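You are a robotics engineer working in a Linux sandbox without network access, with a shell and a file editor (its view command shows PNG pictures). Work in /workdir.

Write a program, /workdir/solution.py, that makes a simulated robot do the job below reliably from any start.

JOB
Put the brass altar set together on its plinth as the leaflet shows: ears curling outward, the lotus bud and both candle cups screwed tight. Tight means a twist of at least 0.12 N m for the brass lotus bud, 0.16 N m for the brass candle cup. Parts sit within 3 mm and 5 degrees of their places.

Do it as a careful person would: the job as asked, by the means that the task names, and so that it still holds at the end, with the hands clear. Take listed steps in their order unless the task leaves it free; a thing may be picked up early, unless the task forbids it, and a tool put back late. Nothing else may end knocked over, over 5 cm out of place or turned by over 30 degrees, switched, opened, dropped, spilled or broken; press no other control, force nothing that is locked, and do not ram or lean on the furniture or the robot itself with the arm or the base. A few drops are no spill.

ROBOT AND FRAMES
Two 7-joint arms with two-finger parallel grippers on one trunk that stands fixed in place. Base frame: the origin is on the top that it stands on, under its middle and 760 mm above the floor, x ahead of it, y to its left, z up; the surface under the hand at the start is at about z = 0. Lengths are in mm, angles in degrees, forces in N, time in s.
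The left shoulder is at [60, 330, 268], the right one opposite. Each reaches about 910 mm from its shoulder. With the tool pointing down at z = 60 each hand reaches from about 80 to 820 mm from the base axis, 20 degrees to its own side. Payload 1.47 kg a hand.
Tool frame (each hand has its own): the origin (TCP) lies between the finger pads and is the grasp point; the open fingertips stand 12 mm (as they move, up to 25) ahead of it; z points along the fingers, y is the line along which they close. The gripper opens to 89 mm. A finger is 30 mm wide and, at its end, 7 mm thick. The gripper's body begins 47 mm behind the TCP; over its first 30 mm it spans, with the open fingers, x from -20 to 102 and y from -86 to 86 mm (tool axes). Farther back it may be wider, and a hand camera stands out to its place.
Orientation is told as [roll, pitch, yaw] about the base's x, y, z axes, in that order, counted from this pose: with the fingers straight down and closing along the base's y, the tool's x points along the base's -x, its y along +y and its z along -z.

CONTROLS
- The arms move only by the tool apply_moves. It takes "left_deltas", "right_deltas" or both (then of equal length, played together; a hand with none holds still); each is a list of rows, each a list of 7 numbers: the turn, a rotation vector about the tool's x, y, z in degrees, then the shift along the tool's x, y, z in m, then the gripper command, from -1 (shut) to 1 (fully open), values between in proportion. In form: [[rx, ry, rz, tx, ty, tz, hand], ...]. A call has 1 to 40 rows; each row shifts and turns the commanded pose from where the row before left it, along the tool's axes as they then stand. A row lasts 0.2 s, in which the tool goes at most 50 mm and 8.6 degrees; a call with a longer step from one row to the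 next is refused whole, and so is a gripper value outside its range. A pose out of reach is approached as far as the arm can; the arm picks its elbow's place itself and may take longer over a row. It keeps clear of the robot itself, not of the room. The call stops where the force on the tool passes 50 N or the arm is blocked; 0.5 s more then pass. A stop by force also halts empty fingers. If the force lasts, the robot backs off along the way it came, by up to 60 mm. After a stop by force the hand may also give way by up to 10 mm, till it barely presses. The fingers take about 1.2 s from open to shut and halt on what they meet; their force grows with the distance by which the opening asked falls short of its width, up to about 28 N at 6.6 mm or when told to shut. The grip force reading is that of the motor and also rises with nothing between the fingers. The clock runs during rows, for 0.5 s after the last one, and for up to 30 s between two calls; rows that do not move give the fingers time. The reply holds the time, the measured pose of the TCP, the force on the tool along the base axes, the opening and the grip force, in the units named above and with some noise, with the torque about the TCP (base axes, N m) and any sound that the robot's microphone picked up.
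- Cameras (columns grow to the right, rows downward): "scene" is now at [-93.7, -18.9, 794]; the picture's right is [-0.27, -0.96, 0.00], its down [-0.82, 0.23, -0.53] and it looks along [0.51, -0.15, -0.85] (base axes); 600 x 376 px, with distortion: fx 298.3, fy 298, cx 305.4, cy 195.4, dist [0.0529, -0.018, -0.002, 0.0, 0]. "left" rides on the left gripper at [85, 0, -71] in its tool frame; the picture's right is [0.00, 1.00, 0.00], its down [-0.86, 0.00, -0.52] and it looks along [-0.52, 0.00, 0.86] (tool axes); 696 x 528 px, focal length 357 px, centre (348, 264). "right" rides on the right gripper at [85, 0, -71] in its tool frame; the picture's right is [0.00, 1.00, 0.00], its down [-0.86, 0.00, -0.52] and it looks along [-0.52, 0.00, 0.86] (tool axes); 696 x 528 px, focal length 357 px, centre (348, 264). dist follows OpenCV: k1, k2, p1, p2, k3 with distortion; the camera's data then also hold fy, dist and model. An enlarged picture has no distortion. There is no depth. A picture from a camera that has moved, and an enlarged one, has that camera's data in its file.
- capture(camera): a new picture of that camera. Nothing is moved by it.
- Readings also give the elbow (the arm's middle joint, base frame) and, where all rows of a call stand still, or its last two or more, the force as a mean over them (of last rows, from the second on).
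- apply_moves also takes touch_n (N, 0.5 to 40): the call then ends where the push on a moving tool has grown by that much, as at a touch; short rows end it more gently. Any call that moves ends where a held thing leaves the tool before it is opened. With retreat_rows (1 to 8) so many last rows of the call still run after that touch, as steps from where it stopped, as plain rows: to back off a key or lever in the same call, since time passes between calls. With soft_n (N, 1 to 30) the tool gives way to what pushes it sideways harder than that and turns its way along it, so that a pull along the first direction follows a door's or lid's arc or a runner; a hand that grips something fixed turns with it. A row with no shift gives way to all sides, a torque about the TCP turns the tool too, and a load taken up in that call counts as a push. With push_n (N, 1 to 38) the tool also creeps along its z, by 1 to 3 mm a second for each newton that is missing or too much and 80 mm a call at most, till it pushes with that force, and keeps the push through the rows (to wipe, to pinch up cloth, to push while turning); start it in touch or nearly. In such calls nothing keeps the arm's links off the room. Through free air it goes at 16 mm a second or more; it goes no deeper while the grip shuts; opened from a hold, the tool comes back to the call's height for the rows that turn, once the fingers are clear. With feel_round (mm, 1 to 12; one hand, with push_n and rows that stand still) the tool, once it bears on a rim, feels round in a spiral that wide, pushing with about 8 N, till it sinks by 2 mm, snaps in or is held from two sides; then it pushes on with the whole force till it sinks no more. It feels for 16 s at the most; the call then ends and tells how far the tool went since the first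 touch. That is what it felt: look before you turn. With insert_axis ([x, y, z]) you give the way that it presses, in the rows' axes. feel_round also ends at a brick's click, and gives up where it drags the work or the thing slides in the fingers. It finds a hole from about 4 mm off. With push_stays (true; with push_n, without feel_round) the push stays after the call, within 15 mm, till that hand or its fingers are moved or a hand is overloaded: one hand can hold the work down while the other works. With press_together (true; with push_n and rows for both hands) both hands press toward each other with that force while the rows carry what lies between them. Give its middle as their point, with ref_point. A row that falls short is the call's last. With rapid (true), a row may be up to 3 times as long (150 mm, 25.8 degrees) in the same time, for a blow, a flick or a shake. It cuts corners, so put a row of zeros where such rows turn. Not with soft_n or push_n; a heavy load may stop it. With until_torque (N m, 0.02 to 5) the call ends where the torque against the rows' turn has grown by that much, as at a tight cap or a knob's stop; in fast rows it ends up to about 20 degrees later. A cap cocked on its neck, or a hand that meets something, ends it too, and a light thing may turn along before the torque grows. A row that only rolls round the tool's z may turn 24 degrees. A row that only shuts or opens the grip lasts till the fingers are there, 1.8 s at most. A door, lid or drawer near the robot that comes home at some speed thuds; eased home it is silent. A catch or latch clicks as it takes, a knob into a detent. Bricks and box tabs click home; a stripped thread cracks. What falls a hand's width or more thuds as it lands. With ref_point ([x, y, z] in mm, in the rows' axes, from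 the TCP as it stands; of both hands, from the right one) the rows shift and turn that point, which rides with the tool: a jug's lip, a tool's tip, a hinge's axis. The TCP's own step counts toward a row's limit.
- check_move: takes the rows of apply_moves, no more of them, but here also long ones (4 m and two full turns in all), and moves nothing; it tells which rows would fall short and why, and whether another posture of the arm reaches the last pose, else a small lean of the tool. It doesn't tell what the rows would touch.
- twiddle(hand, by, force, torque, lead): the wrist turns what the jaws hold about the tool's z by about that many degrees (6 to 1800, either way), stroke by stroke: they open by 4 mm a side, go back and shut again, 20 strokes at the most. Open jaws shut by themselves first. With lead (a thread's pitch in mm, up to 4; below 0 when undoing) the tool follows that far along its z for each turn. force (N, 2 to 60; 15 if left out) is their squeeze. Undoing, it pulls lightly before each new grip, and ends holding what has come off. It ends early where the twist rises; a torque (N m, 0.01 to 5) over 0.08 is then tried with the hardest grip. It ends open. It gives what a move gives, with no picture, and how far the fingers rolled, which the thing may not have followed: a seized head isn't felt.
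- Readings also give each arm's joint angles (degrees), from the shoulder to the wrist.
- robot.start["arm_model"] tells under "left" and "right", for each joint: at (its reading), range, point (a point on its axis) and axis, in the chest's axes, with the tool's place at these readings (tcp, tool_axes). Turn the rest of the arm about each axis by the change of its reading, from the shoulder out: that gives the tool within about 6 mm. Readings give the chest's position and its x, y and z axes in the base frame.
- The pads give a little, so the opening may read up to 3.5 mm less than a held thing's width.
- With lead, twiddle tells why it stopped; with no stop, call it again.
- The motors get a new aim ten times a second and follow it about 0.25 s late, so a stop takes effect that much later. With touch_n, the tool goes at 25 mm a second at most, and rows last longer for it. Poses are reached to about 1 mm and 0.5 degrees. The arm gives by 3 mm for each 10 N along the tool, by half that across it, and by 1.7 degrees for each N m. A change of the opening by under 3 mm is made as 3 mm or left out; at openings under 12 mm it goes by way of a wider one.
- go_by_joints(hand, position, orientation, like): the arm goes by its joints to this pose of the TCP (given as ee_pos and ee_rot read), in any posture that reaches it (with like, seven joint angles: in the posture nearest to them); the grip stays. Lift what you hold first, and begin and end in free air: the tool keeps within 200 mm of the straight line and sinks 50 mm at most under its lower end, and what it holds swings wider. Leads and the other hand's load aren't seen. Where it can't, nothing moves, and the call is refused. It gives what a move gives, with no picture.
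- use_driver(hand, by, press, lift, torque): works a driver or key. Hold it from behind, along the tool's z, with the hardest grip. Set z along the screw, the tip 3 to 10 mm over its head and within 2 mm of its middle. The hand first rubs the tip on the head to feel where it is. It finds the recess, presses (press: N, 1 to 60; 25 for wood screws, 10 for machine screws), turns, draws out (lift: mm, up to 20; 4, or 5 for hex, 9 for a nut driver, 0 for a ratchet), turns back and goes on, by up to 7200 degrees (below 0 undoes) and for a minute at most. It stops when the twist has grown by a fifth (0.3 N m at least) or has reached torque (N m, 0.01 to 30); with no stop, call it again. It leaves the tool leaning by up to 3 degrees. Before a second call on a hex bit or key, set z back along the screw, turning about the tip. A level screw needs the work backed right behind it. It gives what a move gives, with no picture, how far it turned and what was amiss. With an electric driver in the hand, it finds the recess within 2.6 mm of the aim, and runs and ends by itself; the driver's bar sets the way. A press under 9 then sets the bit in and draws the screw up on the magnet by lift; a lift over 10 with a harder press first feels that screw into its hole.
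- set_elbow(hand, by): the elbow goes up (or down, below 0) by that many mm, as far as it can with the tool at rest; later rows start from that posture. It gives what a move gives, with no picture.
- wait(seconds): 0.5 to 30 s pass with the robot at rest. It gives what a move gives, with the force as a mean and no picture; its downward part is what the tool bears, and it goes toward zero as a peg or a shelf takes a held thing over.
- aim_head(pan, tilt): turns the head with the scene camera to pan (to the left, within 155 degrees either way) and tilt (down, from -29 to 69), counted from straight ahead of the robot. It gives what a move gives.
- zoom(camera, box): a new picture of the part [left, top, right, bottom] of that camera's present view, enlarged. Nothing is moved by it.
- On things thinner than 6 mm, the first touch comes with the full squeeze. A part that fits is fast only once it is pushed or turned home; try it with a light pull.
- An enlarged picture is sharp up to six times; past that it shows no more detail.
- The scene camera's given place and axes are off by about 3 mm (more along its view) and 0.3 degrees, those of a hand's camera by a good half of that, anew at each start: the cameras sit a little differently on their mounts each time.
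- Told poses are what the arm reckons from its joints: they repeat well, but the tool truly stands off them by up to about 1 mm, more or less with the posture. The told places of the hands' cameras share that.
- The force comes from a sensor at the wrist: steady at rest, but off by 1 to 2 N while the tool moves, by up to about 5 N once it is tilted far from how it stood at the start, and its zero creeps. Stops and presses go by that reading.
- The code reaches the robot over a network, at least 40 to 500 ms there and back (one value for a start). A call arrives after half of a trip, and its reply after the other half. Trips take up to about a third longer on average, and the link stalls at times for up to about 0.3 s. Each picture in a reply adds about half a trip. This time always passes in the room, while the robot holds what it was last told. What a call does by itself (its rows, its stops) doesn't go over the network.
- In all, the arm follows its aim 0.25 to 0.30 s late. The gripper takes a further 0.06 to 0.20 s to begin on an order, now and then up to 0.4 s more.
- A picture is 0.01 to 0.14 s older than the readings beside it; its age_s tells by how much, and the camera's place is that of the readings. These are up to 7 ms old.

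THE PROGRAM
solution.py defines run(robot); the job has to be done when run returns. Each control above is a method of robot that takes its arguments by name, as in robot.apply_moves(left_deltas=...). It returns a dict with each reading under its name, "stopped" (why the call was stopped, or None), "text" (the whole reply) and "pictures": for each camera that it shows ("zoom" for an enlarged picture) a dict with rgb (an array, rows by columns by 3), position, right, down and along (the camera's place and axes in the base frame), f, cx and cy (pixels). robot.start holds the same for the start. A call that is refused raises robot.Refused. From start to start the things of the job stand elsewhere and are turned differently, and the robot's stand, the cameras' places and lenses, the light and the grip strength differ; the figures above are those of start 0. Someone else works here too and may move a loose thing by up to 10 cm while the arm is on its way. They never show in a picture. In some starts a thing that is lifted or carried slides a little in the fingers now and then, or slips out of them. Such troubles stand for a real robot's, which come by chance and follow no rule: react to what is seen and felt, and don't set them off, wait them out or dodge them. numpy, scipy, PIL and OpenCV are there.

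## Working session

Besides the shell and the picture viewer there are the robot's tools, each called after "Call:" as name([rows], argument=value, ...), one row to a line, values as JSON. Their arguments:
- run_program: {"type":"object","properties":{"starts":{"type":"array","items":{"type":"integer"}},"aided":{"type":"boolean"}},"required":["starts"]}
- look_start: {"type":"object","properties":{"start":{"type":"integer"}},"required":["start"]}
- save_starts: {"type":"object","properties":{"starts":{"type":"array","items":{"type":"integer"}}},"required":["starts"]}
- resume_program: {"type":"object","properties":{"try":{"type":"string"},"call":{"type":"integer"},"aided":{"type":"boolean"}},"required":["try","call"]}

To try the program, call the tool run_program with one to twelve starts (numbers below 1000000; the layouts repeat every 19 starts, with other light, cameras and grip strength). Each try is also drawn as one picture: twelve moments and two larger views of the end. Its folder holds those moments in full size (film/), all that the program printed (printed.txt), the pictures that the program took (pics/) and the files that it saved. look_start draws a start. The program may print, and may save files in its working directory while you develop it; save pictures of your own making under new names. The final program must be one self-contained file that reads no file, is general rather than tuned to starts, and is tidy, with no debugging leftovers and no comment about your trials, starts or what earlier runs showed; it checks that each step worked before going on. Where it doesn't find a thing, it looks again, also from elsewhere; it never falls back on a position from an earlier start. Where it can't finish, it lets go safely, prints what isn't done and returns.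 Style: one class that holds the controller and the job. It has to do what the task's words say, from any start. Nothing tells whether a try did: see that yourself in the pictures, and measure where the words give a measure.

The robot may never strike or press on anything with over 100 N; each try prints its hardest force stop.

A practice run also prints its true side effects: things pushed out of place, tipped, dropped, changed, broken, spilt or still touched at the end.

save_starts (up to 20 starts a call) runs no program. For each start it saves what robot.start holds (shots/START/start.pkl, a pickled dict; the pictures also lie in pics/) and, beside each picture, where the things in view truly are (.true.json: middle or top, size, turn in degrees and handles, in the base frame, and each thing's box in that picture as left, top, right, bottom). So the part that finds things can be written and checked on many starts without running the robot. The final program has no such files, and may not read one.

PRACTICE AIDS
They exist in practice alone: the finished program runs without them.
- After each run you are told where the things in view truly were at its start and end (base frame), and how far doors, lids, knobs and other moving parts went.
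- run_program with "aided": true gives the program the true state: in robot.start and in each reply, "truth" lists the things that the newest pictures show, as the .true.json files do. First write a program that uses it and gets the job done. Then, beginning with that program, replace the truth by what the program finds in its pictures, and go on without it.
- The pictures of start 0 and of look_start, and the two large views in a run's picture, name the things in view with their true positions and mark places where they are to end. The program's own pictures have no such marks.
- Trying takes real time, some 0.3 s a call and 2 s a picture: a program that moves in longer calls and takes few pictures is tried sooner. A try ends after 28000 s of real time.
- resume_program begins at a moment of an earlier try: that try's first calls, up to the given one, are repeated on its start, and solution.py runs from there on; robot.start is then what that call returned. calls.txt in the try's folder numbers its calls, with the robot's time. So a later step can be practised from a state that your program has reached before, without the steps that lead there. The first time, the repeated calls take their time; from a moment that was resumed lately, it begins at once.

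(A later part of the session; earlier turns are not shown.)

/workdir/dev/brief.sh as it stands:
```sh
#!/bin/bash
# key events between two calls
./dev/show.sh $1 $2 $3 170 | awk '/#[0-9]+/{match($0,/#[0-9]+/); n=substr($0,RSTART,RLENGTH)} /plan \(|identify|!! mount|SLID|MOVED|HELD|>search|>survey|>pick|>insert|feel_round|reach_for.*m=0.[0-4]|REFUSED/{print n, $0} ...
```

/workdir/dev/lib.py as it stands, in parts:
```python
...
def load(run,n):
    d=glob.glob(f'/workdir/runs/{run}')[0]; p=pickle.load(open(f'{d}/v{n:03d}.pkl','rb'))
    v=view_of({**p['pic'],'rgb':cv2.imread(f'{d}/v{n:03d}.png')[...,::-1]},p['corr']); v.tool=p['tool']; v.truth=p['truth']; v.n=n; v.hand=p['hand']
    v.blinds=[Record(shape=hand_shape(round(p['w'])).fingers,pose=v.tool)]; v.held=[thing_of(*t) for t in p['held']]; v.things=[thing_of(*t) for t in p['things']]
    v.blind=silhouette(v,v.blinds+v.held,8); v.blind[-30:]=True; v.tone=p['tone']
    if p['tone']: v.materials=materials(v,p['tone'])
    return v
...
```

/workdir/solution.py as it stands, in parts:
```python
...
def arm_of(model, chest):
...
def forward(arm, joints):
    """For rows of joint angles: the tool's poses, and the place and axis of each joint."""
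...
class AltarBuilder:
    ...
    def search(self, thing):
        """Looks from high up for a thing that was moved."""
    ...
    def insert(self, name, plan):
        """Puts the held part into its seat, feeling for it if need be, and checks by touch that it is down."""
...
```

Call:
run_program(starts=[57,58,59,60,61,63,65,66,67,69], aided=true)

```text
start 57: the program ran to its end; ended at 1201 s after 618 calls; force stops 0; side effects: none; picture: runs/025_start57/film.png
truly, at the start (base frame, mm): rosewood plinth middle [400.0, -109.0, 16.0], turned -43.0 degrees; brass censer middle [223.0, -115.0, 47.0], turned 137.0 degrees; brass ear middle [202.0, 104.0, 44.0], turned -60.0 degrees; brass ear middle [235.0, 48.0, 44.0], turned -60.0 degrees; censer lid middle [511.0, -354.0, 23.0], turned 173.0 degrees; brass candlestick middle [199.0, -425.0, 62.0], turned 145.0 degrees; brass drip pan middle [323.0, -274.0, 8.0], turned 128.0 degrees; brass candlestick middle [395.0, -435.0, 62.0], turned 143.0 degrees; brass drip pan middle [621.0, -409.0, 8.0], turned -21.0 degrees; brass lotus bud middle [411.0, -250.0, 13.0], turned 116.0 degrees; brass candle cup middle [302.0, -445.0, 13.0], turned -12.0 degrees; brass candle cup middle [535.0, -472.0, 13.0], turned 45.0 degrees; altar set leaflet middle [552.0, 87.0, 133.0], turned -42.0 degrees; slotted block middle [217.0, 79.0, 11.0], turned -60.0 degrees
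truly, at the end (base frame, mm): rosewood plinth middle [401.0, -108.0, 16.0], turned -43.0 degrees; brass censer middle [402.0, -108.0, 72.0], turned 137.0 degrees; brass ear middle [451.0, -154.0, 113.0], turned -43.0 degrees; brass ear middle [353.0, -62.0, 113.0], turned 137.0 degrees; censer lid middle [403.0, -107.0, 134.0], turned 97.0 degrees; brass candlestick middle [489.0, -188.0, 87.0], turned -151.0 degrees; brass drip pan middle [489.0, -188.0, 137.0], turned -122.0 degrees; brass candlestick middle [313.0, -26.0, 87.0], turned -146.0 degrees; brass drip pan middle [313.0, -25.0, 137.0], turned 111.0 degrees; brass lotus bud middle [403.0, -107.0, 165.0], turned -44.0 degrees; brass candle cup middle [313.0, -26.0, 155.0], turned -180.0 degrees; brass candle cup middle [489.0, -188.0, 155.0], turned -173.0 degrees
The altar set is put together.
real 1394 sim 1201.4 looks 86

start 58: the program ran to its end; ended at 1146 s after 628 calls; force stops 0; side effects: none; picture: runs/025_start58/film.png
truly, at the start (base frame, mm): rosewood plinth middle [362.0, -110.0, 16.0], turned -40.0 degrees; brass censer middle [250.0, -184.0, 47.0], turned -38.0 degrees; brass ear middle [133.0, 74.0, 44.0], turned -36.0 degrees; brass ear middle [186.0, 36.0, 44.0], turned -36.0 degrees; censer lid middle [395.0, -362.0, 23.0], turned 106.0 degrees; brass candlestick middle [230.0, -359.0, 62.0], turned 2.0 degrees; brass drip pan middle [507.0, -275.0, 8.0], turned -41.0 degrees; brass candlestick middle [322.0, -281.0, 62.0], turned 154.0 degrees; brass drip pan middle [501.0, -442.0, 8.0], turned -11.0 degrees; brass lotus bud middle [155.0, -122.0, 13.0], turned 179.0 degrees; brass candle cup middle [311.0, -438.0, 13.0], turned 23.0 degrees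; brass candle cup middle [584.0, -373.0, 13.0], turned -119.0 degrees; altar set leaflet middle [474.0, 64.0, 133.0], turned -37.0 degrees; blue plug middle [607.0, -503.0, 7.0], turned -40.0 degrees; yellow plug middle [638.0, -528.0, 7.0], turned -40.0 degrees; green plug middle [668.0, -554.0, 7.0], turned -40.0 degrees
truly, at the end (base frame, mm): rosewood plinth middle [363.0, -110.0, 16.0], turned -40.0 degrees; brass censer middle [363.0, -110.0, 72.0], turned -41.0 degrees; brass ear middle [312.0, -66.0, 113.0], turned 140.0 degrees; brass ear middle [415.0, -154.0, 113.0], turned -41.0 degrees; censer lid middle [363.0, -109.0, 134.0], turned 71.0 degrees; brass candlestick middle [455.0, -186.0, 87.0], turned 83.0 degrees; brass drip pan middle [270.0, -31.0, 137.0], turned 50.0 degrees; brass candlestick middle [270.0, -32.0, 87.0], turned -130.0 degrees; brass drip pan middle [455.0, -186.0, 137.0], turned -64.0 degrees; brass lotus bud middle [363.0, -109.0, 165.0], turned -83.0 degrees; brass candle cup middle [270.0, -32.0, 155.0], turned -177.0 degrees; brass candle cup middle [455.0, -186.0, 155.0], turned 82.0 degrees
The altar set is put together.
real 1349 sim 1145.8 looks 93

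start 59: the program ran to its end; ended at 1276 s after 619 calls; force stops 0; side effects: none; picture: runs/025_start59/film.png
truly, at the start (base frame, mm): rosewood plinth middle [400.0, -102.0, 16.0], turned -45.0 degrees; brass censer middle [348.0, -235.0, 47.0], turned -40.0 degrees; brass ear middle [127.0, 81.0, 44.0], turned -27.0 degrees; brass ear middle [185.0, 51.0, 44.0], turned -27.0 degrees; censer lid middle [256.0, -286.0, 23.0], turned 51.0 degrees; brass candlestick middle [214.0, -64.0, 62.0], turned -95.0 degrees; brass drip pan middle [498.0, -309.0, 8.0], turned -37.0 degrees; brass drip pan middle [566.0, -418.0, 8.0], turned 93.0 degrees; brass lotus bud middle [342.0, -358.0, 13.0], turned 47.0 degrees; brass candle cup middle [415.0, -374.0, 13.0], turned 62.0 degrees; brass candle cup middle [455.0, -434.0, 13.0], turned -168.0 degrees; altar set leaflet middle [539.0, 79.0, 133.0], turned -52.0 degrees; blue plug middle [597.0, -503.0, 7.0], turned -45.0 degrees; yellow plug middle [625.0, -531.0, 7.0], turned -45.0 degrees; green plug middle [653.0, -560.0, 7.0], turned -45.0 degrees; left party speaker middle [813.0, -411.0, 87.0], turned -45.0 degrees
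truly, at the end (base frame, mm): rosewood plinth middle [401.0, -101.0, 16.0], turned -45.0 degrees; brass censer middle [402.0, -101.0, 72.0], turned -46.0 degrees; brass ear middle [354.0, -53.0, 113.0], turned 134.0 degrees; brass ear middle [449.0, -150.0, 113.0], turned -46.0 degrees; censer lid middle [402.0, -101.0, 134.0], turned -151.0 degrees; brass candlestick middle [316.0, -16.0, 87.0], turned -20.0 degrees; brass drip pan middle [315.0, -16.0, 137.0], turned 8.0 degrees; brass candlestick middle [485.0, -185.0, 87.0], turned -65.0 degrees; brass drip pan middle [485.0, -185.0, 137.0], turned -7.0 degrees; brass lotus bud middle [402.0, -101.0, 165.0], turned -107.0 degrees; brass candle cup middle [485.0, -185.0, 155.0], turned -152.0 degrees; brass candle cup middle [316.0, -16.0, 155.0], turned -1.0 degrees
Trouble: the bud was wedged in its seat.
The altar set is put together.
real 1450 sim 1275.6 looks 98

start 60: the program ran to its end; ended at 1204 s after 647 calls; force stops 0; side effects: none; picture: runs/025_start60/film.png
truly, at the start (base frame, mm): rosewood plinth middle [305.0, -165.0, 16.0], turned -48.0 degrees; brass censer middle [193.0, -211.0, 47.0], turned -50.0 degrees; brass ear middle [117.0, 48.0, 44.0], turned -61.0 degrees; brass ear middle [149.0, -9.0, 44.0], turned -61.0 degrees; censer lid middle [88.0, -95.0, 23.0], turned 115.0 degrees; brass candlestick middle [200.0, -371.0, 62.0], turned 158.0 degrees; brass drip pan middle [430.0, -385.0, 8.0], turned -53.0 degrees; brass drip pan middle [469.0, -486.0, 8.0], turned 31.0 degrees; brass lotus bud middle [253.0, -431.0, 13.0], turned 36.0 degrees; brass candle cup middle [317.0, -318.0, 13.0], turned -154.0 degrees; brass candle cup middle [417.0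, -566.0, 13.0], turned -55.0 degrees; altar set leaflet middle [439.0, -15.0, 133.0], turned -43.0 degrees; slotted block middle [131.0, 23.0, 11.0], turned -61.0 degrees; blue plug middle [491.0, -589.0, 7.0], turned -48.0 degrees; yellow plug middle [518.0, -618.0, 7.0], turned -48.0 degrees; green plug middle [544.0, -648.0, 7.0], turned -48.0 degrees
truly, at the end (base frame, mm): rosewood plinth middle [306.0, -164.0, 16.0], turned -48.0 degrees; brass censer middle [306.0, -164.0, 72.0], turned -49.0 degrees; brass ear middle [261.0, -113.0, 113.0], turned 132.0 degrees; brass ear middle [351.0, -215.0, 113.0], turned -49.0 degrees; censer lid middle [306.0, -163.0, 134.0], turned 78.0 degrees; brass candlestick middle [386.0, -253.0, 87.0], turned -131.0 degrees; brass drip pan middle [224.0, -75.0, 137.0], turned 163.0 degrees; brass candlestick middle [225.0, -75.0, 87.0], turned -109.0 degrees; brass drip pan middle [385.0, -252.0, 137.0], turned 102.0 degrees; brass lotus bud middle [306.0, -163.0, 165.0], turned -153.0 degrees; brass candle cup middle [225.0, -75.0, 155.0], turned -38.0 degrees; brass candle cup middle [386.0, -253.0, 155.0], turned 113.0 degrees
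The altar set is put together.
real 1382 sim 1203.6 looks 95

start 61: the program ran to its end; ended at 1296 s after 669 calls; force stops 0; side effects: none; picture: runs/025_start61/film.png
truly, at the start (base frame, mm): rosewood plinth middle [371.0, -68.0, 16.0], turned -50.0 degrees; brass censer middle [269.0, -131.0, 47.0], turned -43.0 degrees; brass ear middle [199.0, 183.0, 44.0], turned -50.0 degrees; brass ear middle [240.0, 133.0, 44.0], turned -50.0 degrees; censer lid middle [198.0, -268.0, 23.0], turned -145.0 degrees; brass candlestick middle [174.0, 66.0, 62.0], turned 39.0 degrees; brass drip pan middle [358.0, -294.0, 8.0], turned 156.0 degrees; brass candlestick middle [238.0, -359.0, 62.0], turned 169.0 degrees; brass drip pan middle [420.0, -380.0, 8.0], turned -144.0 degrees; brass lotus bud middle [467.0, -306.0, 13.0], turned -38.0 degrees; brass candle cup middle [573.0, -405.0, 13.0], turned -61.0 degrees; altar set leaflet middle [510.0, 134.0, 133.0], turned -69.0 degrees; blue plug middle [539.0, -499.0, 7.0], turned -50.0 degrees; yellow plug middle [564.0, -530.0, 7.0], turned -50.0 degrees; green plug middle [590.0, -561.0, 7.0], turned -50.0 degrees; left party speaker middle [762.0, -427.0, 87.0], turned -50.0 degrees
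truly, at the end (base frame, mm): rosewood plinth middle [372.0, -68.0, 16.0], turned -50.0 degrees; brass censer middle [372.0, -67.0, 72.0], turned -51.0 degrees; brass ear middle [414.0, -119.0, 113.0], turned -51.0 degrees; brass ear middle [329.0, -14.0, 113.0], turned 129.0 degrees; censer lid middle [372.0, -66.0, 134.0], turned 41.0 degrees; brass candlestick middle [295.0, 26.0, 87.0], turned 139.0 degrees; brass drip pan middle [448.0, -160.0, 137.0], turned -151.0 degrees; brass candlestick middle [448.0, -160.0, 87.0], turned -108.0 degrees; brass drip pan middle [294.0, 26.0, 137.0], turned -58.0 degrees; brass lotus bud middle [372.0, -66.0, 165.0], turned -97.0 degrees; brass candle cup middle [295.0, 26.0, 155.0], turned -89.0 degrees; brass candle cup middle [448.0, -160.0, 155.0], turned 132.0 degrees
Trouble: the pan slipped out of the fingers.
The altar set is put together.
real 1430 sim 1295.7 looks 102

start 63: the program ran to its end; ended at 1121 s after 637 calls; force stops 0; side effects: none; picture: runs/025_start63/film.png
truly, at the start (base frame, mm): rosewood plinth middle [347.0, -500.0, 16.0], turned 132.0 degrees; brass censer middle [443.0, -409.0, 47.0], turned 132.0 degrees; brass ear middle [568.0, -667.0, 44.0], turned 160.0 degrees; brass ear middle [507.0, -644.0, 44.0], turned 160.0 degrees; censer lid middle [513.0, -347.0, 23.0], turned 131.0 degrees; brass candlestick middle [344.0, -319.0, 62.0], turned 128.0 degrees; brass drip pan middle [279.0, -228.0, 8.0], turned -3.0 degrees; brass candlestick middle [415.0, -145.0, 62.0], turned 133.0 degrees; brass drip pan middle [131.0, -237.0, 8.0], turned 131.0 degrees; brass lotus bud middle [494.0, -192.0, 13.0], turned -8.0 degrees; brass candle cup middle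 [417.0, -280.0, 13.0], turned -128.0 degrees; brass candle cup middle [174.0, -133.0, 13.0], turned -114.0 degrees; altar set leaflet middle [162.0, -662.0, 133.0], turned 141.0 degrees; blue plug middle [152.0, -66.0, 7.0], turned 131.0 degrees; yellow plug middle [126.0, -35.0, 7.0], turned 131.0 degrees; green plug middle [100.0, -5.0, 7.0], turned 131.0 degrees
truly, at the end (base frame, mm): rosewood plinth middle [348.0, -500.0, 16.0], turned 131.0 degrees; brass censer middle [349.0, -500.0, 72.0], turned 131.0 degrees; brass ear middle [394.0, -551.0, 113.0], turned -49.0 degrees; brass ear middle [305.0, -449.0, 113.0], turned 131.0 degrees; censer lid middle [349.0, -499.0, 134.0], turned -132.0 degrees; brass candlestick middle [428.0, -589.0, 87.0], turned -145.0 degrees; brass drip pan middle [268.0, -408.0, 137.0], turned -54.0 degrees; brass candlestick middle [269.0, -409.0, 87.0], turned -158.0 degrees; brass drip pan middle [429.0, -589.0, 137.0], turned -142.0 degrees; brass lotus bud middle [349.0, -499.0, 165.0], turned -120.0 degrees; brass candle cup middle [269.0, -409.0, 155.0], turned -117.0 degrees; brass candle cup middle [428.0, -589.0, 155.0], turned -152.0 degrees; altar set leaflet middle [162.0, -662.0, 133.0], turned 141.0 degrees
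The altar set is put together.
real 1348 sim 1120.9 looks 91

start 65: the program ran to its end; ended at 1122 s after 623 calls; force stops 0; side effects: none; picture: runs/025_start65/film.png
truly, at the start (base frame, mm): rosewood plinth middle [385.0, -112.0, 16.0], turned -51.0 degrees; brass censer middle [295.0, -211.0, 47.0], turned -53.0 degrees; brass ear middle [173.0, 84.0, 44.0], turned -72.0 degrees; brass ear middle [193.0, 22.0, 44.0], turned -72.0 degrees; censer lid middle [200.0, -316.0, 23.0], turned 38.0 degrees; brass candlestick middle [423.0, -335.0, 62.0], turned -12.0 degrees; brass drip pan middle [513.0, -301.0, 8.0], turned -51.0 degrees; brass candlestick middle [324.0, -379.0, 62.0], turned 9.0 degrees; brass drip pan middle [520.0, -398.0, 8.0], turned -46.0 degrees; brass candle cup middle [265.0, -301.0, 13.0], turned -147.0 degrees; brass candle cup middle [400.0, -441.0, 13.0], turned 3.0 degrees; altar set leaflet middle [532.0, 13.0, 133.0], turned -52.0 degrees; blue plug middle [545.0, -546.0, 7.0], turned -51.0 degrees; yellow plug middle [570.0, -577.0, 7.0], turned -51.0 degrees; green plug middle [595.0, -608.0, 7.0], turned -51.0 degrees; slotted block middle [182.0, 57.0, 11.0], turned -72.0 degrees
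truly, at the end (base frame, mm): rosewood plinth middle [386.0, -112.0, 16.0], turned -51.0 degrees; brass censer middle [386.0, -112.0, 72.0], turned -52.0 degrees; brass ear middle [345.0, -59.0, 113.0], turned 128.0 degrees; brass ear middle [429.0, -165.0, 113.0], turned -52.0 degrees; censer lid middle [387.0, -113.0, 134.0], turned -67.0 degrees; brass candlestick middle [461.0, -205.0, 87.0], turned 80.0 degrees; brass drip pan middle [461.0, -204.0, 137.0], turned -168.0 degrees; brass candlestick middle [311.0, -17.0, 87.0], turned 54.0 degrees; brass drip pan middle [311.0, -16.0, 137.0], turned 177.0 degrees; brass lotus bud middle [387.0, -113.0, 165.0], turned 114.0 degrees; brass candle cup middle [311.0, -17.0, 155.0], turned -26.0 degrees; brass candle cup middle [461.0, -205.0, 155.0], turned 114.0 degrees
The altar set is put together.
real 1338 sim 1122.1 looks 94

start 66: the program ran to its end; ended at 1232 s after 660 calls; force stops 0; side effects: none; picture: runs/025_start66/film.png
truly, at the start (base frame, mm): rosewood plinth middle [392.0, -89.0, 16.0], turned -49.0 degrees; brass censer middle [310.0, -189.0, 47.0], turned -47.0 degrees; brass ear middle [223.0, 134.0, 44.0], turned -58.0 degrees; brass ear middle [257.0, 79.0, 44.0], turned -58.0 degrees; censer lid middle [206.0, -329.0, 23.0], turned 72.0 degrees; brass candlestick middle [431.0, -303.0, 62.0], turned -49.0 degrees; brass drip pan middle [526.0, -270.0, 8.0], turned -50.0 degrees; brass candlestick middle [336.0, -372.0, 62.0], turned -172.0 degrees; brass drip pan middle [557.0, -397.0, 8.0], turned 92.0 degrees; brass lotus bud middle [150.0, -18.0, 13.0], turned 80.0 degrees; brass candle cup middle [299.0, -460.0, 13.0], turned 141.0 degrees;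 brass candle cup middle [463.0, -375.0, 13.0], turned -76.0 degrees; altar set leaflet middle [518.0, 62.0, 133.0], turned -54.0 degrees; slotted block middle [238.0, 110.0, 11.0], turned -58.0 degrees
truly, at the end (base frame, mm): rosewood plinth middle [393.0, -89.0, 16.0], turned -49.0 degrees; brass censer middle [393.0, -88.0, 72.0], turned -50.0 degrees; brass ear middle [437.0, -141.0, 113.0], turned -50.0 degrees; brass ear middle [350.0, -36.0, 113.0], turned 131.0 degrees; censer lid middle [394.0, -88.0, 134.0], turned -64.0 degrees; brass candlestick middle [471.0, -179.0, 87.0], turned 8.0 degrees; brass drip pan middle [315.0, 4.0, 137.0], turned -177.0 degrees; brass candlestick middle [315.0, 3.0, 87.0], turned -120.0 degrees; brass drip pan middle [471.0, -178.0, 137.0], turned -134.0 degrees; brass lotus bud middle [394.0, -88.0, 165.0], turned -140.0 degrees; brass candle cup middle [471.0, -179.0, 155.0], turned -127.0 degrees; brass candle cup middle [315.0, 3.0, 155.0], turned 158.0 degrees
The altar set is put together.
real 1428 sim 1231.7 looks 98

start 67: the program ran to its end; ended at 1143 s after 591 calls; force stops 0; side effects: none; picture: runs/025_start67/film.png
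truly, at the start (base frame, mm): rosewood plinth middle [370.0, -159.0, 16.0], turned -39.0 degrees; brass censer middle [289.0, -262.0, 47.0], turned -44.0 degrees; brass ear middle [142.0, 42.0, 44.0], turned -36.0 degrees; brass ear middle [195.0, 4.0, 44.0], turned -36.0 degrees; brass candlestick middle [492.0, -396.0, 62.0], turned 11.0 degrees; brass drip pan middle [536.0, -317.0, 8.0], turned -39.0 degrees; brass candlestick middle [364.0, -376.0, 62.0], turned 10.0 degrees; brass drip pan middle [581.0, -463.0, 8.0], turned -108.0 degrees; brass lotus bud middle [156.0, -129.0, 13.0], turned -65.0 degrees; brass candle cup middle [526.0, -538.0, 13.0], turned -76.0 degrees; altar set leaflet middle [462.0, 41.0, 133.0], turned -31.0 degrees; blue plug middle [619.0, -549.0, 7.0], turned -39.0 degrees; yellow plug middle [650.0, -574.0, 7.0], turned -39.0 degrees; slotted block middle [165.0, 25.0, 11.0], turned -36.0 degrees; green plug middle [681.0, -599.0, 7.0], turned -39.0 degrees; left party speaker middle [823.0, -434.0, 87.0], turned -39.0 degrees
truly, at the end (base frame, mm): rosewood plinth middle [371.0, -158.0, 16.0], turned -39.0 degrees; brass censer middle [372.0, -158.0, 72.0], turned -39.0 degrees; brass ear middle [320.0, -115.0, 113.0], turned 141.0 degrees; brass ear middle [424.0, -201.0, 113.0], turned -40.0 degrees; censer lid middle [371.0, -158.0, 134.0], turned 86.0 degrees; brass candlestick middle [464.0, -233.0, 87.0], turned 119.0 degrees; brass drip pan middle [279.0, -81.0, 137.0], turned 70.0 degrees; brass candlestick middle [279.0, -82.0, 87.0], turned 104.0 degrees; brass drip pan middle [464.0, -233.0, 137.0], turned 61.0 degrees; brass lotus bud middle [371.0, -158.0, 165.0], turned -81.0 degrees; brass candle cup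 middle [279.0, -82.0, 155.0], turned 155.0 degrees; brass candle cup middle [464.0, -233.0, 155.0], turned -159.0 degrees
The altar set is put together.
real 1335 sim 1143.2 looks 85

start 69: the program ran to its end; ended at 1210 s after 675 calls; force stops 0; side effects: none; picture: runs/025_start69/film.png
truly, at the start (base frame, mm): rosewood plinth middle [360.0, -109.0, 16.0], turned -42.0 degrees; brass censer middle [276.0, -207.0, 47.0], turned -46.0 degrees; brass ear middle [139.0, 58.0, 44.0], turned -27.0 degrees; brass ear middle [197.0, 29.0, 44.0], turned -27.0 degrees; censer lid middle [208.0, -283.0, 23.0], turned -47.0 degrees; brass candlestick middle [357.0, -459.0, 62.0], turned -26.0 degrees; brass drip pan middle [525.0, -297.0, 8.0], turned -34.0 degrees; brass candlestick middle [191.0, -385.0, 62.0], turned 63.0 degrees; brass drip pan middle [498.0, -465.0, 8.0], turned 135.0 degrees; brass lotus bud middle [196.0, -103.0, 13.0], turned 166.0 degrees; brass candle cup middle [416.0, -359.0, 13.0], turned -69.0 degrees; brass candle cup middle [566.0, -380.0, 13.0], turned 32.0 degrees; altar set leaflet middle [506.0, 92.0, 133.0], turned -56.0 degrees; slotted block middle [164.0, 46.0, 11.0], turned -27.0 degrees; blue plug middle [586.0, -513.0, 7.0], turned -42.0 degrees; yellow plug middle [615.0, -540.0, 7.0], turned -42.0 degrees
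truly, at the end (base frame, mm): rosewood plinth middle [361.0, -108.0, 16.0], turned -42.0 degrees; brass censer middle [361.0, -108.0, 72.0], turned -43.0 degrees; brass ear middle [411.0, -155.0, 113.0], turned -44.0 degrees; brass ear middle [312.0, -62.0, 113.0], turned 137.0 degrees; censer lid middle [361.0, -108.0, 134.0], turned 153.0 degrees; brass candlestick middle [272.0, -27.0, 87.0], turned 75.0 degrees; brass drip pan middle [450.0, -188.0, 137.0], turned -9.0 degrees; brass candlestick middle [449.0, -188.0, 87.0], turned 27.0 degrees; brass drip pan middle [272.0, -26.0, 137.0], turned -62.0 degrees; brass lotus bud middle [361.0, -108.0, 165.0], turned 152.0 degrees; brass candle cup middle [272.0, -27.0, 155.0], turned 150.0 degrees; brass candle cup middle [449.0, -188.0, 155.0], turned 81.0 degrees
The altar set is put together.
real 1467 sim 1210.1 looks 101
```

```bash
cd /workdir; python3 dev/sum.py runs/025_* | sed 's/np.float64//g; s/array//g; s/\.0\([],]\)/\1/g; s/brass //' | cut -c1-165
```

```text
== runs/025_start57
 [ #None] >survey 0 real=0
 [second cup #606]  MOVED candle cup [316, -22, 156] [313, -26, 155] yaw -180.0 -180.0 tilt 0
 twists [0.05, 0.05, 0.18, 0.16, 0.3, 0.2, 0.3] 24
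== runs/025_start58
 [ #618] >survey 0 real=0
 [first candlestick #73]  SLID candlestick [0.19 0.16 5.11] tilt 1
 [first candlestick #75]  HELD candlestick 24 d [-0.6 -0.23 5.4 ] -0.3 ('err', ([ 0.21, -0.26, -0.58]), 'tilt', 1, 1)
 [bud #229]  fit reach_for bud [52] m=0.52 n=221 sw=0.00 d= [-1.08 -0.08 0.44] [-0. 0.03 -1.01]
 [bud #238]  HELD bud 53 d [-4.3 -0.06 3.69] -1.9 ('err', ([ 4.19, -0.25, -3.84]), 'tilt', 1, 2)
 [first pan #346]  fit reach_for pan [60] m=0.00 n=260 sw=0.00 d= [0. 0. 0.] [-0. 0. 0.]
 [second pan #376]  identify pan -> pan [66] m=0.00 n=261 sw=0.00 tilt=0 mid [ 506.89 -274.89 7.5 ] was [ 506.89 -274.89 7.59]
 [second pan #376] >search pan real=754
 [first cup #457]  #457 t=830.5 apply3 push_n=5 feel_round=2 r p 453.8 -187.1 185.0 F -0.1 0.7 0.1 Tz -0.01 w 26.4 g 28 q 16 -6 4 131 0 56 -31 the right tool went si
 twists [0.1, 0.21, 0.15, 0.29, 0.19, 0.28] 23
== runs/025_start59
 [ #628] >survey 0 real=0
 [second ear #158]  SLID ear [0.6 0.01 3.22] tilt 2
 [lid #182]  SLID lid [-1.19 0.51 -3.81] tilt 0
 [bud #243]  SLID bud [-0.46 -0.25 3.1 ] tilt 0
 [bud #254]  !! insert the bud was wedged in its seat
 [bud #254]  !! mount the bud was wedged in its seat
 [bud #256] >survey 1 real=569
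 [bud #282] >look_at_seat bud real=610
 [bud #286]  fit look_at_seat bud [69] m=0.96 n=156 sw=0.00 d= [-0.76 -0.73 5.97] [-0.14 -0.02 -0.07]
 [bud #286] >return_to bud real=620
 [second cup #545]  SLID cup [-0.79 -0.32 3.02] tilt 1
 twists [0.08, 0.23, 0.12, 0.29, 0.19, 0.27] 23
== runs/025_start60
 [ #619] >survey 0 real=0
 [second cup #634]  MOVED drip pan [227, -71, 138] [224, -75, 137] yaw 163.0 163.0 tilt 0
 [second cup #634]  MOVED candle cup [228, -70, 156] [225, -75, 155] yaw -39.0 -38.0 tilt 0
 twists [0.13, 0.23, 0.17, 0.29, 0.16, 0.29] 23
== runs/025_start61
 [ #647] >survey 0 real=0
 [first candlestick #74]  HELD candlestick 24 d [ 0.06 -0.27 12.35] 0.0 ('err', ([ 0.95, 0.07, -0.31]), 'tilt', 1, 1)
 [second ear #179]  HELD ear 44 d [-0.76 -0.17 2.02] -1.1 ('err', ([0.54, 0.04, 0.62]), 'tilt', 1, 1)
 [bud #243]  fit reach_for bud [55] m=0.54 n=213 sw=0.00 d= [ 1.2 -1.02 -0.02] [ 0. 0.01 -0.51]
 [bud #249]  HELD bud 56 d [-5.2 -0.03 5.34] -1.4 ('err', ([ 4.87, -0.03, -5.43]), 'tilt', 1, 2)
 [second pan #387]  #387 t=758.3 apply3 r p 419.0 -379.8 77.3 F 0.5 -0.1 0.3 Tz -0.01 w 46.0 g 1 q -2 -5 -6 151 -1 33 -127 STOP 3 (right hand): the held thing left t
 [second pan #387]  MOVED drip pan [419, -380, 30] [423, -375, 8] yaw -144.0 -142.0 tilt 0
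 [second pan #388]  !! examine the pan slipped out of the fingers
 [second pan #388]  !! hover the pan slipped out of the fingers
 [second pan #388]  !! insert the pan slipped out of the fingers
 [second pan #388]  !! mount the pan slipped out of the fingers
 [second pan #390] >survey 1 real=819
 [second pan #416] >look_at_seat second pan real=861
 [second pan #420]  fit look_at_seat pan [79] m=0.15 n=204 sw=0.00 d= [ 3.02 7.17 -0.1 ] [-0.91 2.71 -0.1 ]
 [second cup #556]  fit reach_for cup [94] m=0.51 n=169 sw=0.00 d= [-3.06 -1.89 0.04] [ 0.01 -0.04 0.2 ]
 twists [0.06, 0.21, 0.06, 0.23, 0.11, 0.23] 23
== runs/025_start63
 [ #669] >survey 0 real=0
 [second pan #402]  identify pan -> pan [67] m=0.48 n=276 sw=0.00 tilt=0 mid [ 277.29 -228.78 7.55] was [ 278. -228. 7.5]
 [second pan #402] >search pan real=818
 [second cup #634]  fit inspect censer [90, 91] m=0.53 n=401 sw=0.00 d= [1.59 0. 0.33] [ 0.04 0.07 -0.22]
 twists [0.05, 0.05, 0.08, 0.21, 0.1, 0.23, 0.19, 0.24] 24
== runs/025_start65
 [ #637] >survey 0 real=0
 [bud #227]  identify bud -> cup [54] m=0.09 n=198 sw=0.00 tilt=0 mid [ 185.5 -436.67 20.09] was [ 202. -444. 12.45]
 [bud #227] >search bud real=495
 [first cup #452]  #452 t=818.2 apply3 push_n=5 feel_round=2 r p 460.6 -206.4 185.5 F -0.5 0.3 0.0 Tz 0.0 w 26.0 g 28 q 10 -6 7 131 0 56 -22 the right tool went sinc
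 twists [0.1, 0.21, 0.13, 0.24, 0.08, 0.3] 23
== runs/025_start66
 [ #623] >survey 0 real=0
 [bud #241]  SLID bud [-2.81 0.04 -1.09] tilt 90
 twists [0.11, 0.23, 0.19, 0.28, 0.14, 0.26] 23
== runs/025_start67
 [ #660] >survey 0 real=0
 twists [0.13, 0.22, 0.16, 0.24, 0.13, 0.3] 23
== runs/025_start69
 [ #591] >survey 0 real=0
 [bud #340]  #340 t=618.0 apply13 push_n=7 r p 361.2 -108.2 180.8 F -0.1 -1.5 0.8 Tz 0.01 w 24.4 g 28 q 128 67 -112 135 59 88 101 STOP 13 (right hand): the arm was b
 [second cup #598]  #598 t=1070.4 apply3 push_n=5 feel_round=2 r p 271.8 -26.9 185.4 F -0.5 -1.0 0.4 Tz 0.0 w 26.1 g 28 q -7 -30 57 139 29 62 -16 the right tool went
 twists [0.05, 0.08, 0.21, 0.05, 0.27, 0.15, 0.28] 23
```

```bash
cd /workdir && cat dev/show.sh; ./dev/show.sh runs/025_start69 262 385 200 2>/dev/null | head -5;  ./dev/show.sh 025_start69 262 385 200 | grep -E "apply(13|1[0-9]|2[0-9]) |twist|>" | sed -E 's/ r -?[0-9.]+ -?[0-9.]+ (-?[0-9.]+) F/ y\1 F/' | cut -c1-170
```

```text
#!/bin/bash
python3 - "$@" <<'P'
import sys,re
run,a,b=sys.argv[1],int(sys.argv[2]),int(sys.argv[3]); w=int(sys.argv[4]) if len(sys.argv)>4 else 150; n=0
for l in open(f'/workdir/runs/{run}/log.txt'):
    m=re.search(r'#(\d+)',l); n=int(m[1]) if m else n
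    if a<=n<=b:
        l=re.sub(' +',' ',l.rstrip())
        if w<=150: l=re.sub(r' q [-\d ]*',' ',re.sub(r' r -?[\d.]+ -?[\d.]+ -?[\d.]+ F',' F',l))
        print(re.sub(r' t=[\d.]+| sw=0.00|; the commanded pose.*| \((right|left) hand\)| real=\d+','',l)[:w])
P
>examine bud
 #265 apply24 r p 600.7 -184.8 127.8 y-165.0 F 0.2 -0.2 -0.1 Tz 0.0 w 37.3 g 0 q 60 35 -54 102 33 60 -21
 identify bud -> bud [60] m=0.68 n=215 tilt=0 mid [ 601.44 -184.56 19.61] was [ 600.82 -184.96 19.55]
>plan bud
 #268 apply15 r p 602.5 -185.6 85.9 y105.0 F 0.0 0.0 0.1 Tz 0.0 w 37.3 g 0 q 67 49 -65 102 50 63 59
 #269 apply10 touch_n=5 r p 601.2 -183.9 42.0 y105.1 F 0.1 0.0 0.3 Tz 0.01 w 37.3 g 0 q 65 53 -62 103 55 60 57
>pick bud
>insert bud
>hover bud False
>examine lid
>hover bud True
>examine lid
>screw bud
>stroke bud False
 #308 apply13 push_n=7 r p 361.4 -107.8 179.7 y56.9 F -2.3 -1.3 7.0 Tz 0.03 w 24.1 g 28 q 128 69 -112 135 60 89 112
 twist 0.019999999999999997
>stroke bud
 #311 apply13 r p 361.7 -107.9 179.3 y-51.4 F -0.2 0.2 0.2 Tz 0.01 w 37.3 g 0 q 156 27 -124 140 26 59 -113
 #314 apply13 push_n=7 r p 361.2 -107.9 179.4 y27.0 F -2.9 -1.0 6.8 Tz 0.03 w 24.4 g 28 q 127 69 -112 135 60 89 141
 twist 0.03
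>stroke bud
 #317 apply16 r p 360.9 -107.7 179.3 y-51.1 F 0.0 -0.1 0.2 Tz 0.0 w 37.3 g 0 q 156 28 -124 140 27 59 -114
 #322 apply13 push_n=7 r p 361.7 -107.5 179.4 y27.1 F -1.3 -2.6 8.0 Tz 0.02 w 24.8 g 28 q 127 68 -112 135 60 89 142
 twist 0.02
>stroke bud
 #325 apply16 r p 361.7 -107.7 179.1 y-51.0 F 0.1 0.1 0.3 Tz -0.01 w 36.3 g 0 q 156 27 -124 140 26 59 -114
 #332 apply13 push_n=7 r p 362.1 -107.3 179.5 y26.9 F -1.4 -1.9 5.9 Tz 0.01 w 24.8 g 28 q 128 68 -111 135 59 88 142
 twist 0.01
>stroke bud
 #335 apply16 r p 361.9 -107.7 179.2 y-50.8 F -0.1 -0.2 0.2 Tz -0.01 w 36.3 g 0 q 156 27 -123 139 26 60 -114
 #340 apply13 push_n=7 r p 361.2 -108.2 180.8 y68.4 F -0.1 -1.5 0.8 Tz 0.01 w 24.4 g 28 q 128 67 -112 135 59 88 101 STOP 13: the arm was blocked (arm near the robot's bod
 twist 0.05
>stroke bud
 #343 apply13 r p 361.1 -108.0 179.6 y-50.8 F -0.1 0.1 -0.1 Tz -0.01 w 37.3 g 0 q 157 27 -124 140 26 59 -114
 twist 0.04
>stroke bud
 #362 apply13 push_n=7 r p 361.5 -107.6 180.0 y42.1 F -2.7 -0.9 6.6 Tz 0.03 w 24.4 g 28 q 127 68 -112 135 60 89 126
 twist 0.019999999999999997
>stroke bud
 #365 apply13 r p 360.9 -107.8 179.2 y-51.0 F 0.0 0.0 0.3 Tz 0.0 w 37.3 g 0 q 156 27 -124 139 26 59 -114
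 #368 apply13 push_n=7 r p 361.9 -106.7 180.9 y26.7 F -3.0 -1.4 6.9 Tz 0.03 w 24.8 g 28 q 127 69 -112 135 60 90 142
 twist 0.019999999999999997
>stroke bud
 #371 apply16 r p 361.5 -107.1 179.7 y-51.0 F -0.2 0.2 -0.1 Tz -0.01 w 37.0 g 0 q 156 28 -123 140 27 59 -114
 #374 apply13 push_n=7 r p 361.3 -108.0 180.3 y27.0 F -1.0 -1.2 6.3 Tz 0.08 w 24.4 g 28 q 127 69 -112 135 60 89 141
 twist 0.08
>stroke bud
 #377 apply16 r p 361.1 -107.6 180.0 y-51.3 F 0.2 0.0 0.1 Tz 0.0 w 37.3 g 0 q 156 28 -123 139 26 60 -114
```

```bash
cd /workdir && cat > dev/elbow.py <<'E'
import sys,re,pickle,glob
sys.path.insert(0,'/workdir')
import numpy as np
from solution import *
s=pickle.load(open('/workdir/shots/0/start.pkl','rb'))
arms={n[0]:arm_of(s['arm_model'][n],s['chest position']) for n in ('left','right')}
for d in sys.argv[1:]:
    rows=[]
    for l in open(d+'/log.txt'):
        m=re.search(r'#(\d+) t=.* ([lr]) p .* q ((?:-?\d+ ?){7})',l)
        if m: rows.append((int(m[1]),m[2],[float(x) for x in m[3].split()]))
    out=[]
    for n,h,q in rows:
        p=forward(arms[h],np.array([q]))[1][0]
        out.append((p[3,2],n,h,p[3].round(),q))
    out.sort(key=lambda r:r[0]); print(d,*out[0][1:], 'n<400:',sum(o[0]<400 for o in out))
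E
python3 dev/elbow.py runs/025_* runs/024_* runs/022_*; grep -l set_el runs/*/log.txt runs/*/calls.txt | head; grep -h "arm was blocked" runs/02[2-5]*/log.txt | sed 's/.*STOP//' | sort | uniq -c
```

```text
runs/025_start57 407 r [ 286. -486.  382.] [-39.0, 58.0, 24.0, 68.0, -3.0, 96.0, -152.0] n<400: 4
runs/025_start58 242 r [ 290. -502.  344.] [-32.0, 66.0, -27.0, 70.0, 49.0, 118.0, -166.0] n<400: 36
runs/025_start59 218 r [ -83. -522.  445.] [41.0, -50.0, -106.0, 174.0, 15.0, 12.0, -123.0] n<400: 0
runs/025_start60 546 r [ 313. -206.  364.] [31.0, 62.0, -27.0, 79.0, -21.0, 92.0, 140.0] n<400: 5
runs/025_start61 465 r [ 313. -332.  425.] [-2.0, 48.0, 8.0, 81.0, -21.0, 91.0, -16.0] n<400: 0
runs/025_start63 495 r [ 276. -193.  419.] [44.0, 61.0, -102.0, 121.0, 59.0, 85.0, 141.0] n<400: 0
runs/025_start65 245 r [ 304. -459.  379.] [-26.0, 58.0, -9.0, 79.0, -39.0, 93.0, 144.0] n<400: 3
runs/025_start66 306 r [-30. -82. 406.] [121.0, 65.0, -107.0, 128.0, 60.0, 87.0, 120.0] n<400: 0
runs/025_start67 241 r [ 260. -119.  332.] [57.0, 77.0, -88.0, 134.0, 81.0, 80.0, 29.0] n<400: 9
runs/025_start69 565 r [ 344. -314.  356.] [0.0, 63.0, 18.0, 65.0, -40.0, 111.0, 162.0] n<400: 28
runs/024_start38 44 r [-144. -198.  439.] [-33.0, -65.0, 0.0, 150.0, 0.0, 95.0, -4.0] n<400: 0
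runs/024_start42 191 l [249. 112. 344.] [49.0, 65.0, 0.0, 55.0, -26.0, 41.0, -62.0] n<400: 12
runs/024_start46 382 r [ 181. -546.  434.] [-62.0, 46.0, 6.0, 101.0, 6.0, 99.0, -172.0] n<400: 0
runs/024_start47 322 r [  37. -597.  398.] [75.0, -59.0, -118.0, 161.0, 10.0, 26.0, -129.0] n<400: 3
runs/024_start53 147 r [-148. -216.  447.] [-31.0, -63.0, -10.0, 162.0, -9.0, 80.0, 10.0] n<400: 0
runs/024_start62 134 r [ 224. -125.  407.] [53.0, 52.0, -8.0, 53.0, 19.0, 77.0, 106.0] n<400: 0
runs/024_start64 1008 r [ 275. -142.  350.] [49.0, 67.0, -48.0, 84.0, -4.0, 80.0, 125.0] n<400: 15
runs/024_start68 415 r [ 327. -221.  340.] [29.0, 68.0, -40.0, 72.0, -5.0, 93.0, 133.0] n<400: 9
runs/022_start19 606 r [ 285. -490.  378.] [-40.0, 59.0, 25.0, 68.0, -4.0, 95.0, -152.0] n<400: 5
runs/022_start22 44 r [-187. -259.  417.] [-16.0, -70.0, 0.0, 151.0, 0.0, 98.0, -1.0] n<400: 0
runs/022_start23 45 r [-184. -296.  435.] [-8.0, -66.0, 0.0, 169.0, 0.0, 78.0, 6.0] n<400: 0
runs/022_start32 321 r [ 115. -585.  412.] [-80.0, 51.0, 11.0, 92.0, 27.0, 94.0, -154.0] n<400: 0
runs/022_start34 158 r [-200. -216.  357.] [-34.0, -75.0, -75.0, 173.0, -24.0, 75.0, -95.0] n<400: 3
runs/022_start35 189 r [-183. -293.  435.] [-9.0, -66.0, -1.0, 168.0, 0.0, 79.0, -24.0] n<400: 0
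runs/022_start37 761 r [ -48. -607.  256.] [61.0, -99.0, -49.0, 158.0, -54.0, 113.0, -96.0] n<400: 29
runs/022_start44 774 r [-144. -512.  385.] [34.0, -74.0, -44.0, 161.0, -42.0, 88.0, -96.0] n<400: 5
runs/011_start0/calls.txt
      1  13 (right hand): the arm was blocked (arm near the robot's body)
```

```bash
cd /workdir && cat dev/lib.py dev/mc.py dev/ed.py; ./dev/show.sh 024_start38 0 600 220 | grep -E "MOVED|look .*ear" | tail -4 | cut -c1-200;  ./dev/show.sh 024_start62 0 600 220 | grep -E "MOVED|look .*ear" | tail -3 | cut -c1-200; ./dev/show.sh 024_start47 0 900 220 | grep -E "MOVED" | tail -3 | cut -c1-200; ./dev/brief.sh 024_start53 100 190 200
```

```text
import sys,glob,pickle,time
exec(''.join(open('/workdir/src/'+f).read() for f in ('p1_geometry.py','p2_vision.py','p3_motion.py','p4_job.py')))
np.set_printoptions(precision=2,suppress=True,linewidth=200)
six=lambda T: np.r_[T[:3,3],turn_of(T)]
def load(run,n):
    d=glob.glob(f'/workdir/runs/{run}')[0]; p=pickle.load(open(f'{d}/v{n:03d}.pkl','rb'))
    v=view_of({**p['pic'],'rgb':cv2.imread(f'{d}/v{n:03d}.png')[...,::-1]},p['corr']); v.tool=p['tool']; v.truth=p['truth']; v.n=n; v.hand=p['hand']
    v.blinds=[Record(shape=hand_shape(round(p['w'])).fingers,pose=v.tool)]; v.held=[thing_of(*t) for t in p['held']]; v.things=[thing_of(*t) for t in p['things']]
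    v.blind=silhouette(v,v.blinds+v.held,8); v.blind[-30:]=True; v.tone=p['tone']
    if p['tone']: v.materials=materials(v,p['tone'])
    return v
def draw(v,things,others=None,reach=1):
    im=np.clip(v.rgb[...,::-1]*1.4,0,255).astype(np.uint8).copy()
    for t in things:
        P,pl,g,f=edges(v,t,[o for o in (v.things+v.held if others is None else others) if o is not t]+v.blinds,reach)
        for q,a,b in zip(project(v,P),g,f): cv2.circle(im,tuple(np.round(q*16).astype(int)),28,(0,0,255) if not b else (0,255,0) if abs(a)<.3 else (255,255,0) if a<0 else (255,0,255),-1,cv2.LINE_AA,4)
    return im
def mats(v,K=()):
    m=v.materials; im=v.rgb[...,::-1].astype(np.uint8)//2; im[m['table']]+=np.uint8([0,60,0]); im[m['brass']]+=np.uint8([0,120,120]); im[m['rosewood']]+=np.uint8([0,0,120]); im[m['wood']]+=np.uint8([120,0,120]); im[v.blind]+=np.uint8([60,0,0])
    sl=silhouette(v,K); im[sl^ndimage.binary_dilation(sl)]=255; return im
def grid(ims,n,s):
    while len(ims)%n: ims.append(ims[0]*0)
    cv2.imwrite('/workdir/tmp/a.png',cv2.resize(np.vstack([np.hstack(ims[i:i+n]) for i in range(0,len(ims),n)]),None,fx=s,fy=s,interpolation=cv2.INTER_AREA))
def world(d):
    n=int(d.split('start')[1])%19
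    b=AltarBuilder(Record(start=pickle.load(open(f'/workdir/shots/{n}/start.pkl','rb')))); b.things,b.built,b.heights=pickle.load(open(d+'/world.pkl','rb')); return b
def state(f):
    b=AltarBuilder.__new__(AltarBuilder); vars(b).update(pickle.load(open(glob.glob('/workdir/runs/'+f)[0],'rb')))
    for t in b.things: t.shifted=False
    return b
def upto(b,last):
    for name,seat in SEATS.items():
        t=b.choose(seat.kind)
        if name==last: return t,seat
        t.pose=b.built[seat.host].pose@seat.pose; t.host=b.built[seat.host]; b.built[name]=t
def hmap(b):
    return cv2.applyColorMap(np.clip(relief(b.heights,b.things)[0]*1.2,0,255).astype(np.uint8),cv2.COLORMAP_TURBO)[150:800,150:650].transpose(1,0,2)[::-1,::-1].copy()
# offline: drop the current part somewhere and see whether the planner gets it to its seat
import sys,os,copy
os.environ['OMP_NUM_THREADS']=os.environ['OPENBLAS_NUM_THREADS']='1'
src=os.environ.get('SRC','/workdir/src')
exec(open('/workdir/dev/lib.py').read().replace("'/workdir/src/'",repr(src+'/')))
cv2.setNumThreads(1)
files=sorted(glob.glob('/workdir/runs/019_start*/mount_*.pkl')+glob.glob('/workdir/runs/022_start[1-4][3479]/mount_*.pkl'))
idx='/workdir/tmp/mcidx.pkl'
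if not os.path.exists(idx):
    I={}
    for f in files:
        b=state(f[14:]); I.setdefault((f.split('/')[3],b.unfinished()[0]),[]).append(f)
    pickle.dump({k:min(v,key=lambda f:int(f.split('_')[-1][:-4])) for k,v in I.items()},open(idx,'wb'))
I=pickle.load(open(idx,'rb'))
def case(kind,seed):
    rng=np.random.default_rng(seed); keys=[k for k in I if k[1].endswith(kind)]; key=keys[rng.integers(len(keys))]
    b=state(I[key][14:]); b.failures=[]; seat=SEATS[key[1]]; t=b.choose(kind); t.kind,t.shape,t.host,t.sure=kind,SHAPES[kind],None,True
    a=middle_of(t); g=(b.built[seat.host].pose@seat.pose)[:3,3]; m=b.maps(t)
    rests=[r for r in RESTS[kind] if r[0]!=0 and not (kind=='censer' and r[0]==180)]*3+RESTS[kind]
    while True:
        at=a+(g-a)*rng.random()**3; at=moved(shift(*at)@turn(0,0,rng.uniform(0,360)),(rng.uniform(30,150),0,0)); at[2]=0
        t.pose=resting(kind,rests[rng.integers(len(rests))],rng.uniform(0,360),at); P=moved(t.pose,t.shape.points)
        if intrusion(m[:1],(P*(1,1,0)+(0,0,1))[None])[0,0]<0 and all(norm(P[:,:2]-c,axis=1).min()>r for c,r,_ in b.builder.posts): return b,t,seat,key
def chain(b,t,seat):
    s='';shifted=False
    for _ in range(6):
        p,ready=b.plan_next(t,seat); q=p if ready or p and abs(tilt_of(p.goal)-tilt_of(t.pose))>3 else None
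        if not p:
            for o in b.blockers(t):
                r=b.plan_shifting(o,100); o.shifted=True
                if r: s+=f' R-{o.kind}{r.cost:.0f}'; o.pose=r.goal; break
            else: return s+' FAIL'
            continue
        s+=f" {'M' if p is not q else 'P' if ready else 'S'}{p.cost:.0f}{p.hand.name[0]}{'!'*int(p.awkward)}w{p.width}:{180-tilt_of(t.pose@p.grip):.0f}/{180-tilt_of(p.goal@p.grip):.0f}>{tilt_of(p.goal):.0f}"
        if p is q and ready: return s
        left=tilt_of(p.goal)
        if left<10 or p is not q: t.pose=p.goal
        elif t.kind=='ear': t.pose=resting('ear',RESTS['ear'][int(t.pose[2,1]>0)],heading(p.goal[:3,2])+(-90 if t.pose[2,1]>0 else 90),(*moved(p.goal,t.shape.middle)[:2],0))
        else: t.pose=resting(t.kind,RESTS[t.kind][int(left>30 and t.kind in('cup','censer'))],heading(p.goal[:3,2])+90,(*moved(p.goal,t.shape.middle)[:2],0))
    return s+' LOOP FAIL'
if __name__=='__main__':
    a,z=map(int,sys.argv[1].split(':'))
    for kind in sys.argv[2:]:
        bad=0;t0=time.time()
        for seed in range(a,z):
            try: b,t,seat,key=case(kind,seed)
            except RuntimeError: continue
            h=f'{kind} {seed} {key[0]} tilt{tilt_of(t.pose):.0f} at {middle_of(t)[:2].round()} r{norm((middle_of(t)-b.builder.arm.points[0])[:2]):.0f}'
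            s=chain(b,t,seat); bad+='FAIL' in s
            if 'FAIL' in s or os.environ.get('V'): print(h,s,flush=True)
        print('==',kind,bad,'of',z-a,f'{(time.time()-t0)/(z-a):.1f}s',flush=True)
import re
class F:
    def __init__(s,n): s.p={'1':'/workdir/src/p1_geometry.py','2':'/workdir/src/p2_vision.py','3':'/workdir/src/p3_motion.py','4':'/workdir/src/p4_job.py'}.get(str(n),n); s.s=open(s.p).read()
    def rep(s,a,b,n=1):
        assert s.s.count(a)>=1 and (n==0 or s.s.count(a)==n),(s.s.count(a),a); s.s=s.s.replace(a,b); return s.save()
    def span(s,name):
        m=re.search(r'^( *)def '+name+r'\(',s.s,re.M); ind=len(m[1])
        e=re.compile(r'\n\n+ {0,%d}\S'%ind).search(s.s,m.end()); return m.start(),(e.start()+1 if e else len(s.s))
    def fn(s,name,text):
        a,b=s.span(name); s.s=s.s[:a]+text.strip('\n')+'\n'+s.s[b:] if text else s.s[:a]+s.s[b:].lstrip('\n'); return s.save()
    def save(s): open(s.p,'w').write(s.s); return s
if __name__=='__main__':
    import sys
    for name in sys.argv[1:]:
        for n in '4321':
            f=F(n)
            if re.search(r'def '+name+r'\(',f.s): a,b=f.span(name); print(f.s[a:b]); break
 look 68 #264 [ear [160.0, -56.0, 3.0] y148.0 t90]
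 look 70 #278 [ear [357.0, -88.0, 200.0] y-45.0 t36]
 look 72 #282 [ear [350.0, -63.0, 140.0] y138.0 t0]
 look 73 #298 [ear [351.0, -61.0, 113.0] y136.0 t0]
 look 47 #180 [ear [426.0, -8.0, 193.0] y-15.0 t0]
 look 49 #185 [ear [419.0, 5.0, 139.0] y84.0 t0]
 look 50 #197 [ear [419.0, 5.0, 113.0] y84.0 t0]
 MOVED brass candle cup [299.0, -460.0, 13.0] [285.0, -451.0, 13.0] yaw 141.0 127.0 tilt 83
 MOVED censer lid [393.0, -740.0, 33.0] [417.0, -727.0, 23.0] yaw -73.0 -90.0 tilt 0
 MOVED brass drip pan [562.0, -249.0, 141.0] [554.0, -163.0, 21.0] yaw -36.0 -174.0 tilt 37
#100  identify censer -> censer [28] m=0.76 n=377 tilt=0 mid [ 166.64 -166.56 46.03] was [ 166. -168. 46.35]
#100  plan ((17.9), 'right', 'lean', 36, 36, 'goal', ([ 260.85, -616.59, -0.32]), [[51, -12, -9, 153, 12, 73, 16], [-49, 4, 12, 137, -34.0
#105 >pick censer
#109  SLID censer [ 17.29 -0.6 -20.63] tilt 39
#109  SLID INJECT censer [ 236.1 -252.1 220.4]
#110  MOVED censer [203, -227, 181] [217, -359, 40] yaw 133.0 59.0 tilt 62
#110  MOVED candle cup [230, -320, 13] [282, -370, 13] yaw 146.0 -50.0 tilt 84
#112  !! mount the censer slipped out of the fingers
#114 >survey 1
#144  identify censer -> censer [40] m=0.72 n=255 tilt=62 mid [ 215.73 -358.42 40.31] was [ 218. -358. 40.89]
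#146  identify cup -> cup [41] m=0.99 n=172 tilt=84 mid [ 282.73 -370.14 13.19] was [ 282. -370. 13.36]
#148  identify lid -> lid [42] m=0.99 n=293 tilt=0 mid [ 198.32 -467.78 22.18] was [ 198. -466. 22.25]
#148  plan ((10.3), 'right', 'lean', 30, 30, 'goal', ([ 307.59, -577.39, -0.07]), [[-46, -2, -4, 158, 6, 53, 5], [-47, 21, -2, 126, 7, 6
#153 >pick lid
#167  identify censer -> censer [45] m=0.71 n=262 tilt=62 mid [ 215.9 -358.44 40.22] was [ 215.73 -358.42 40.31]
#167  !! mount the censer cannot be gripped where it lies
#168 >survey 2
```

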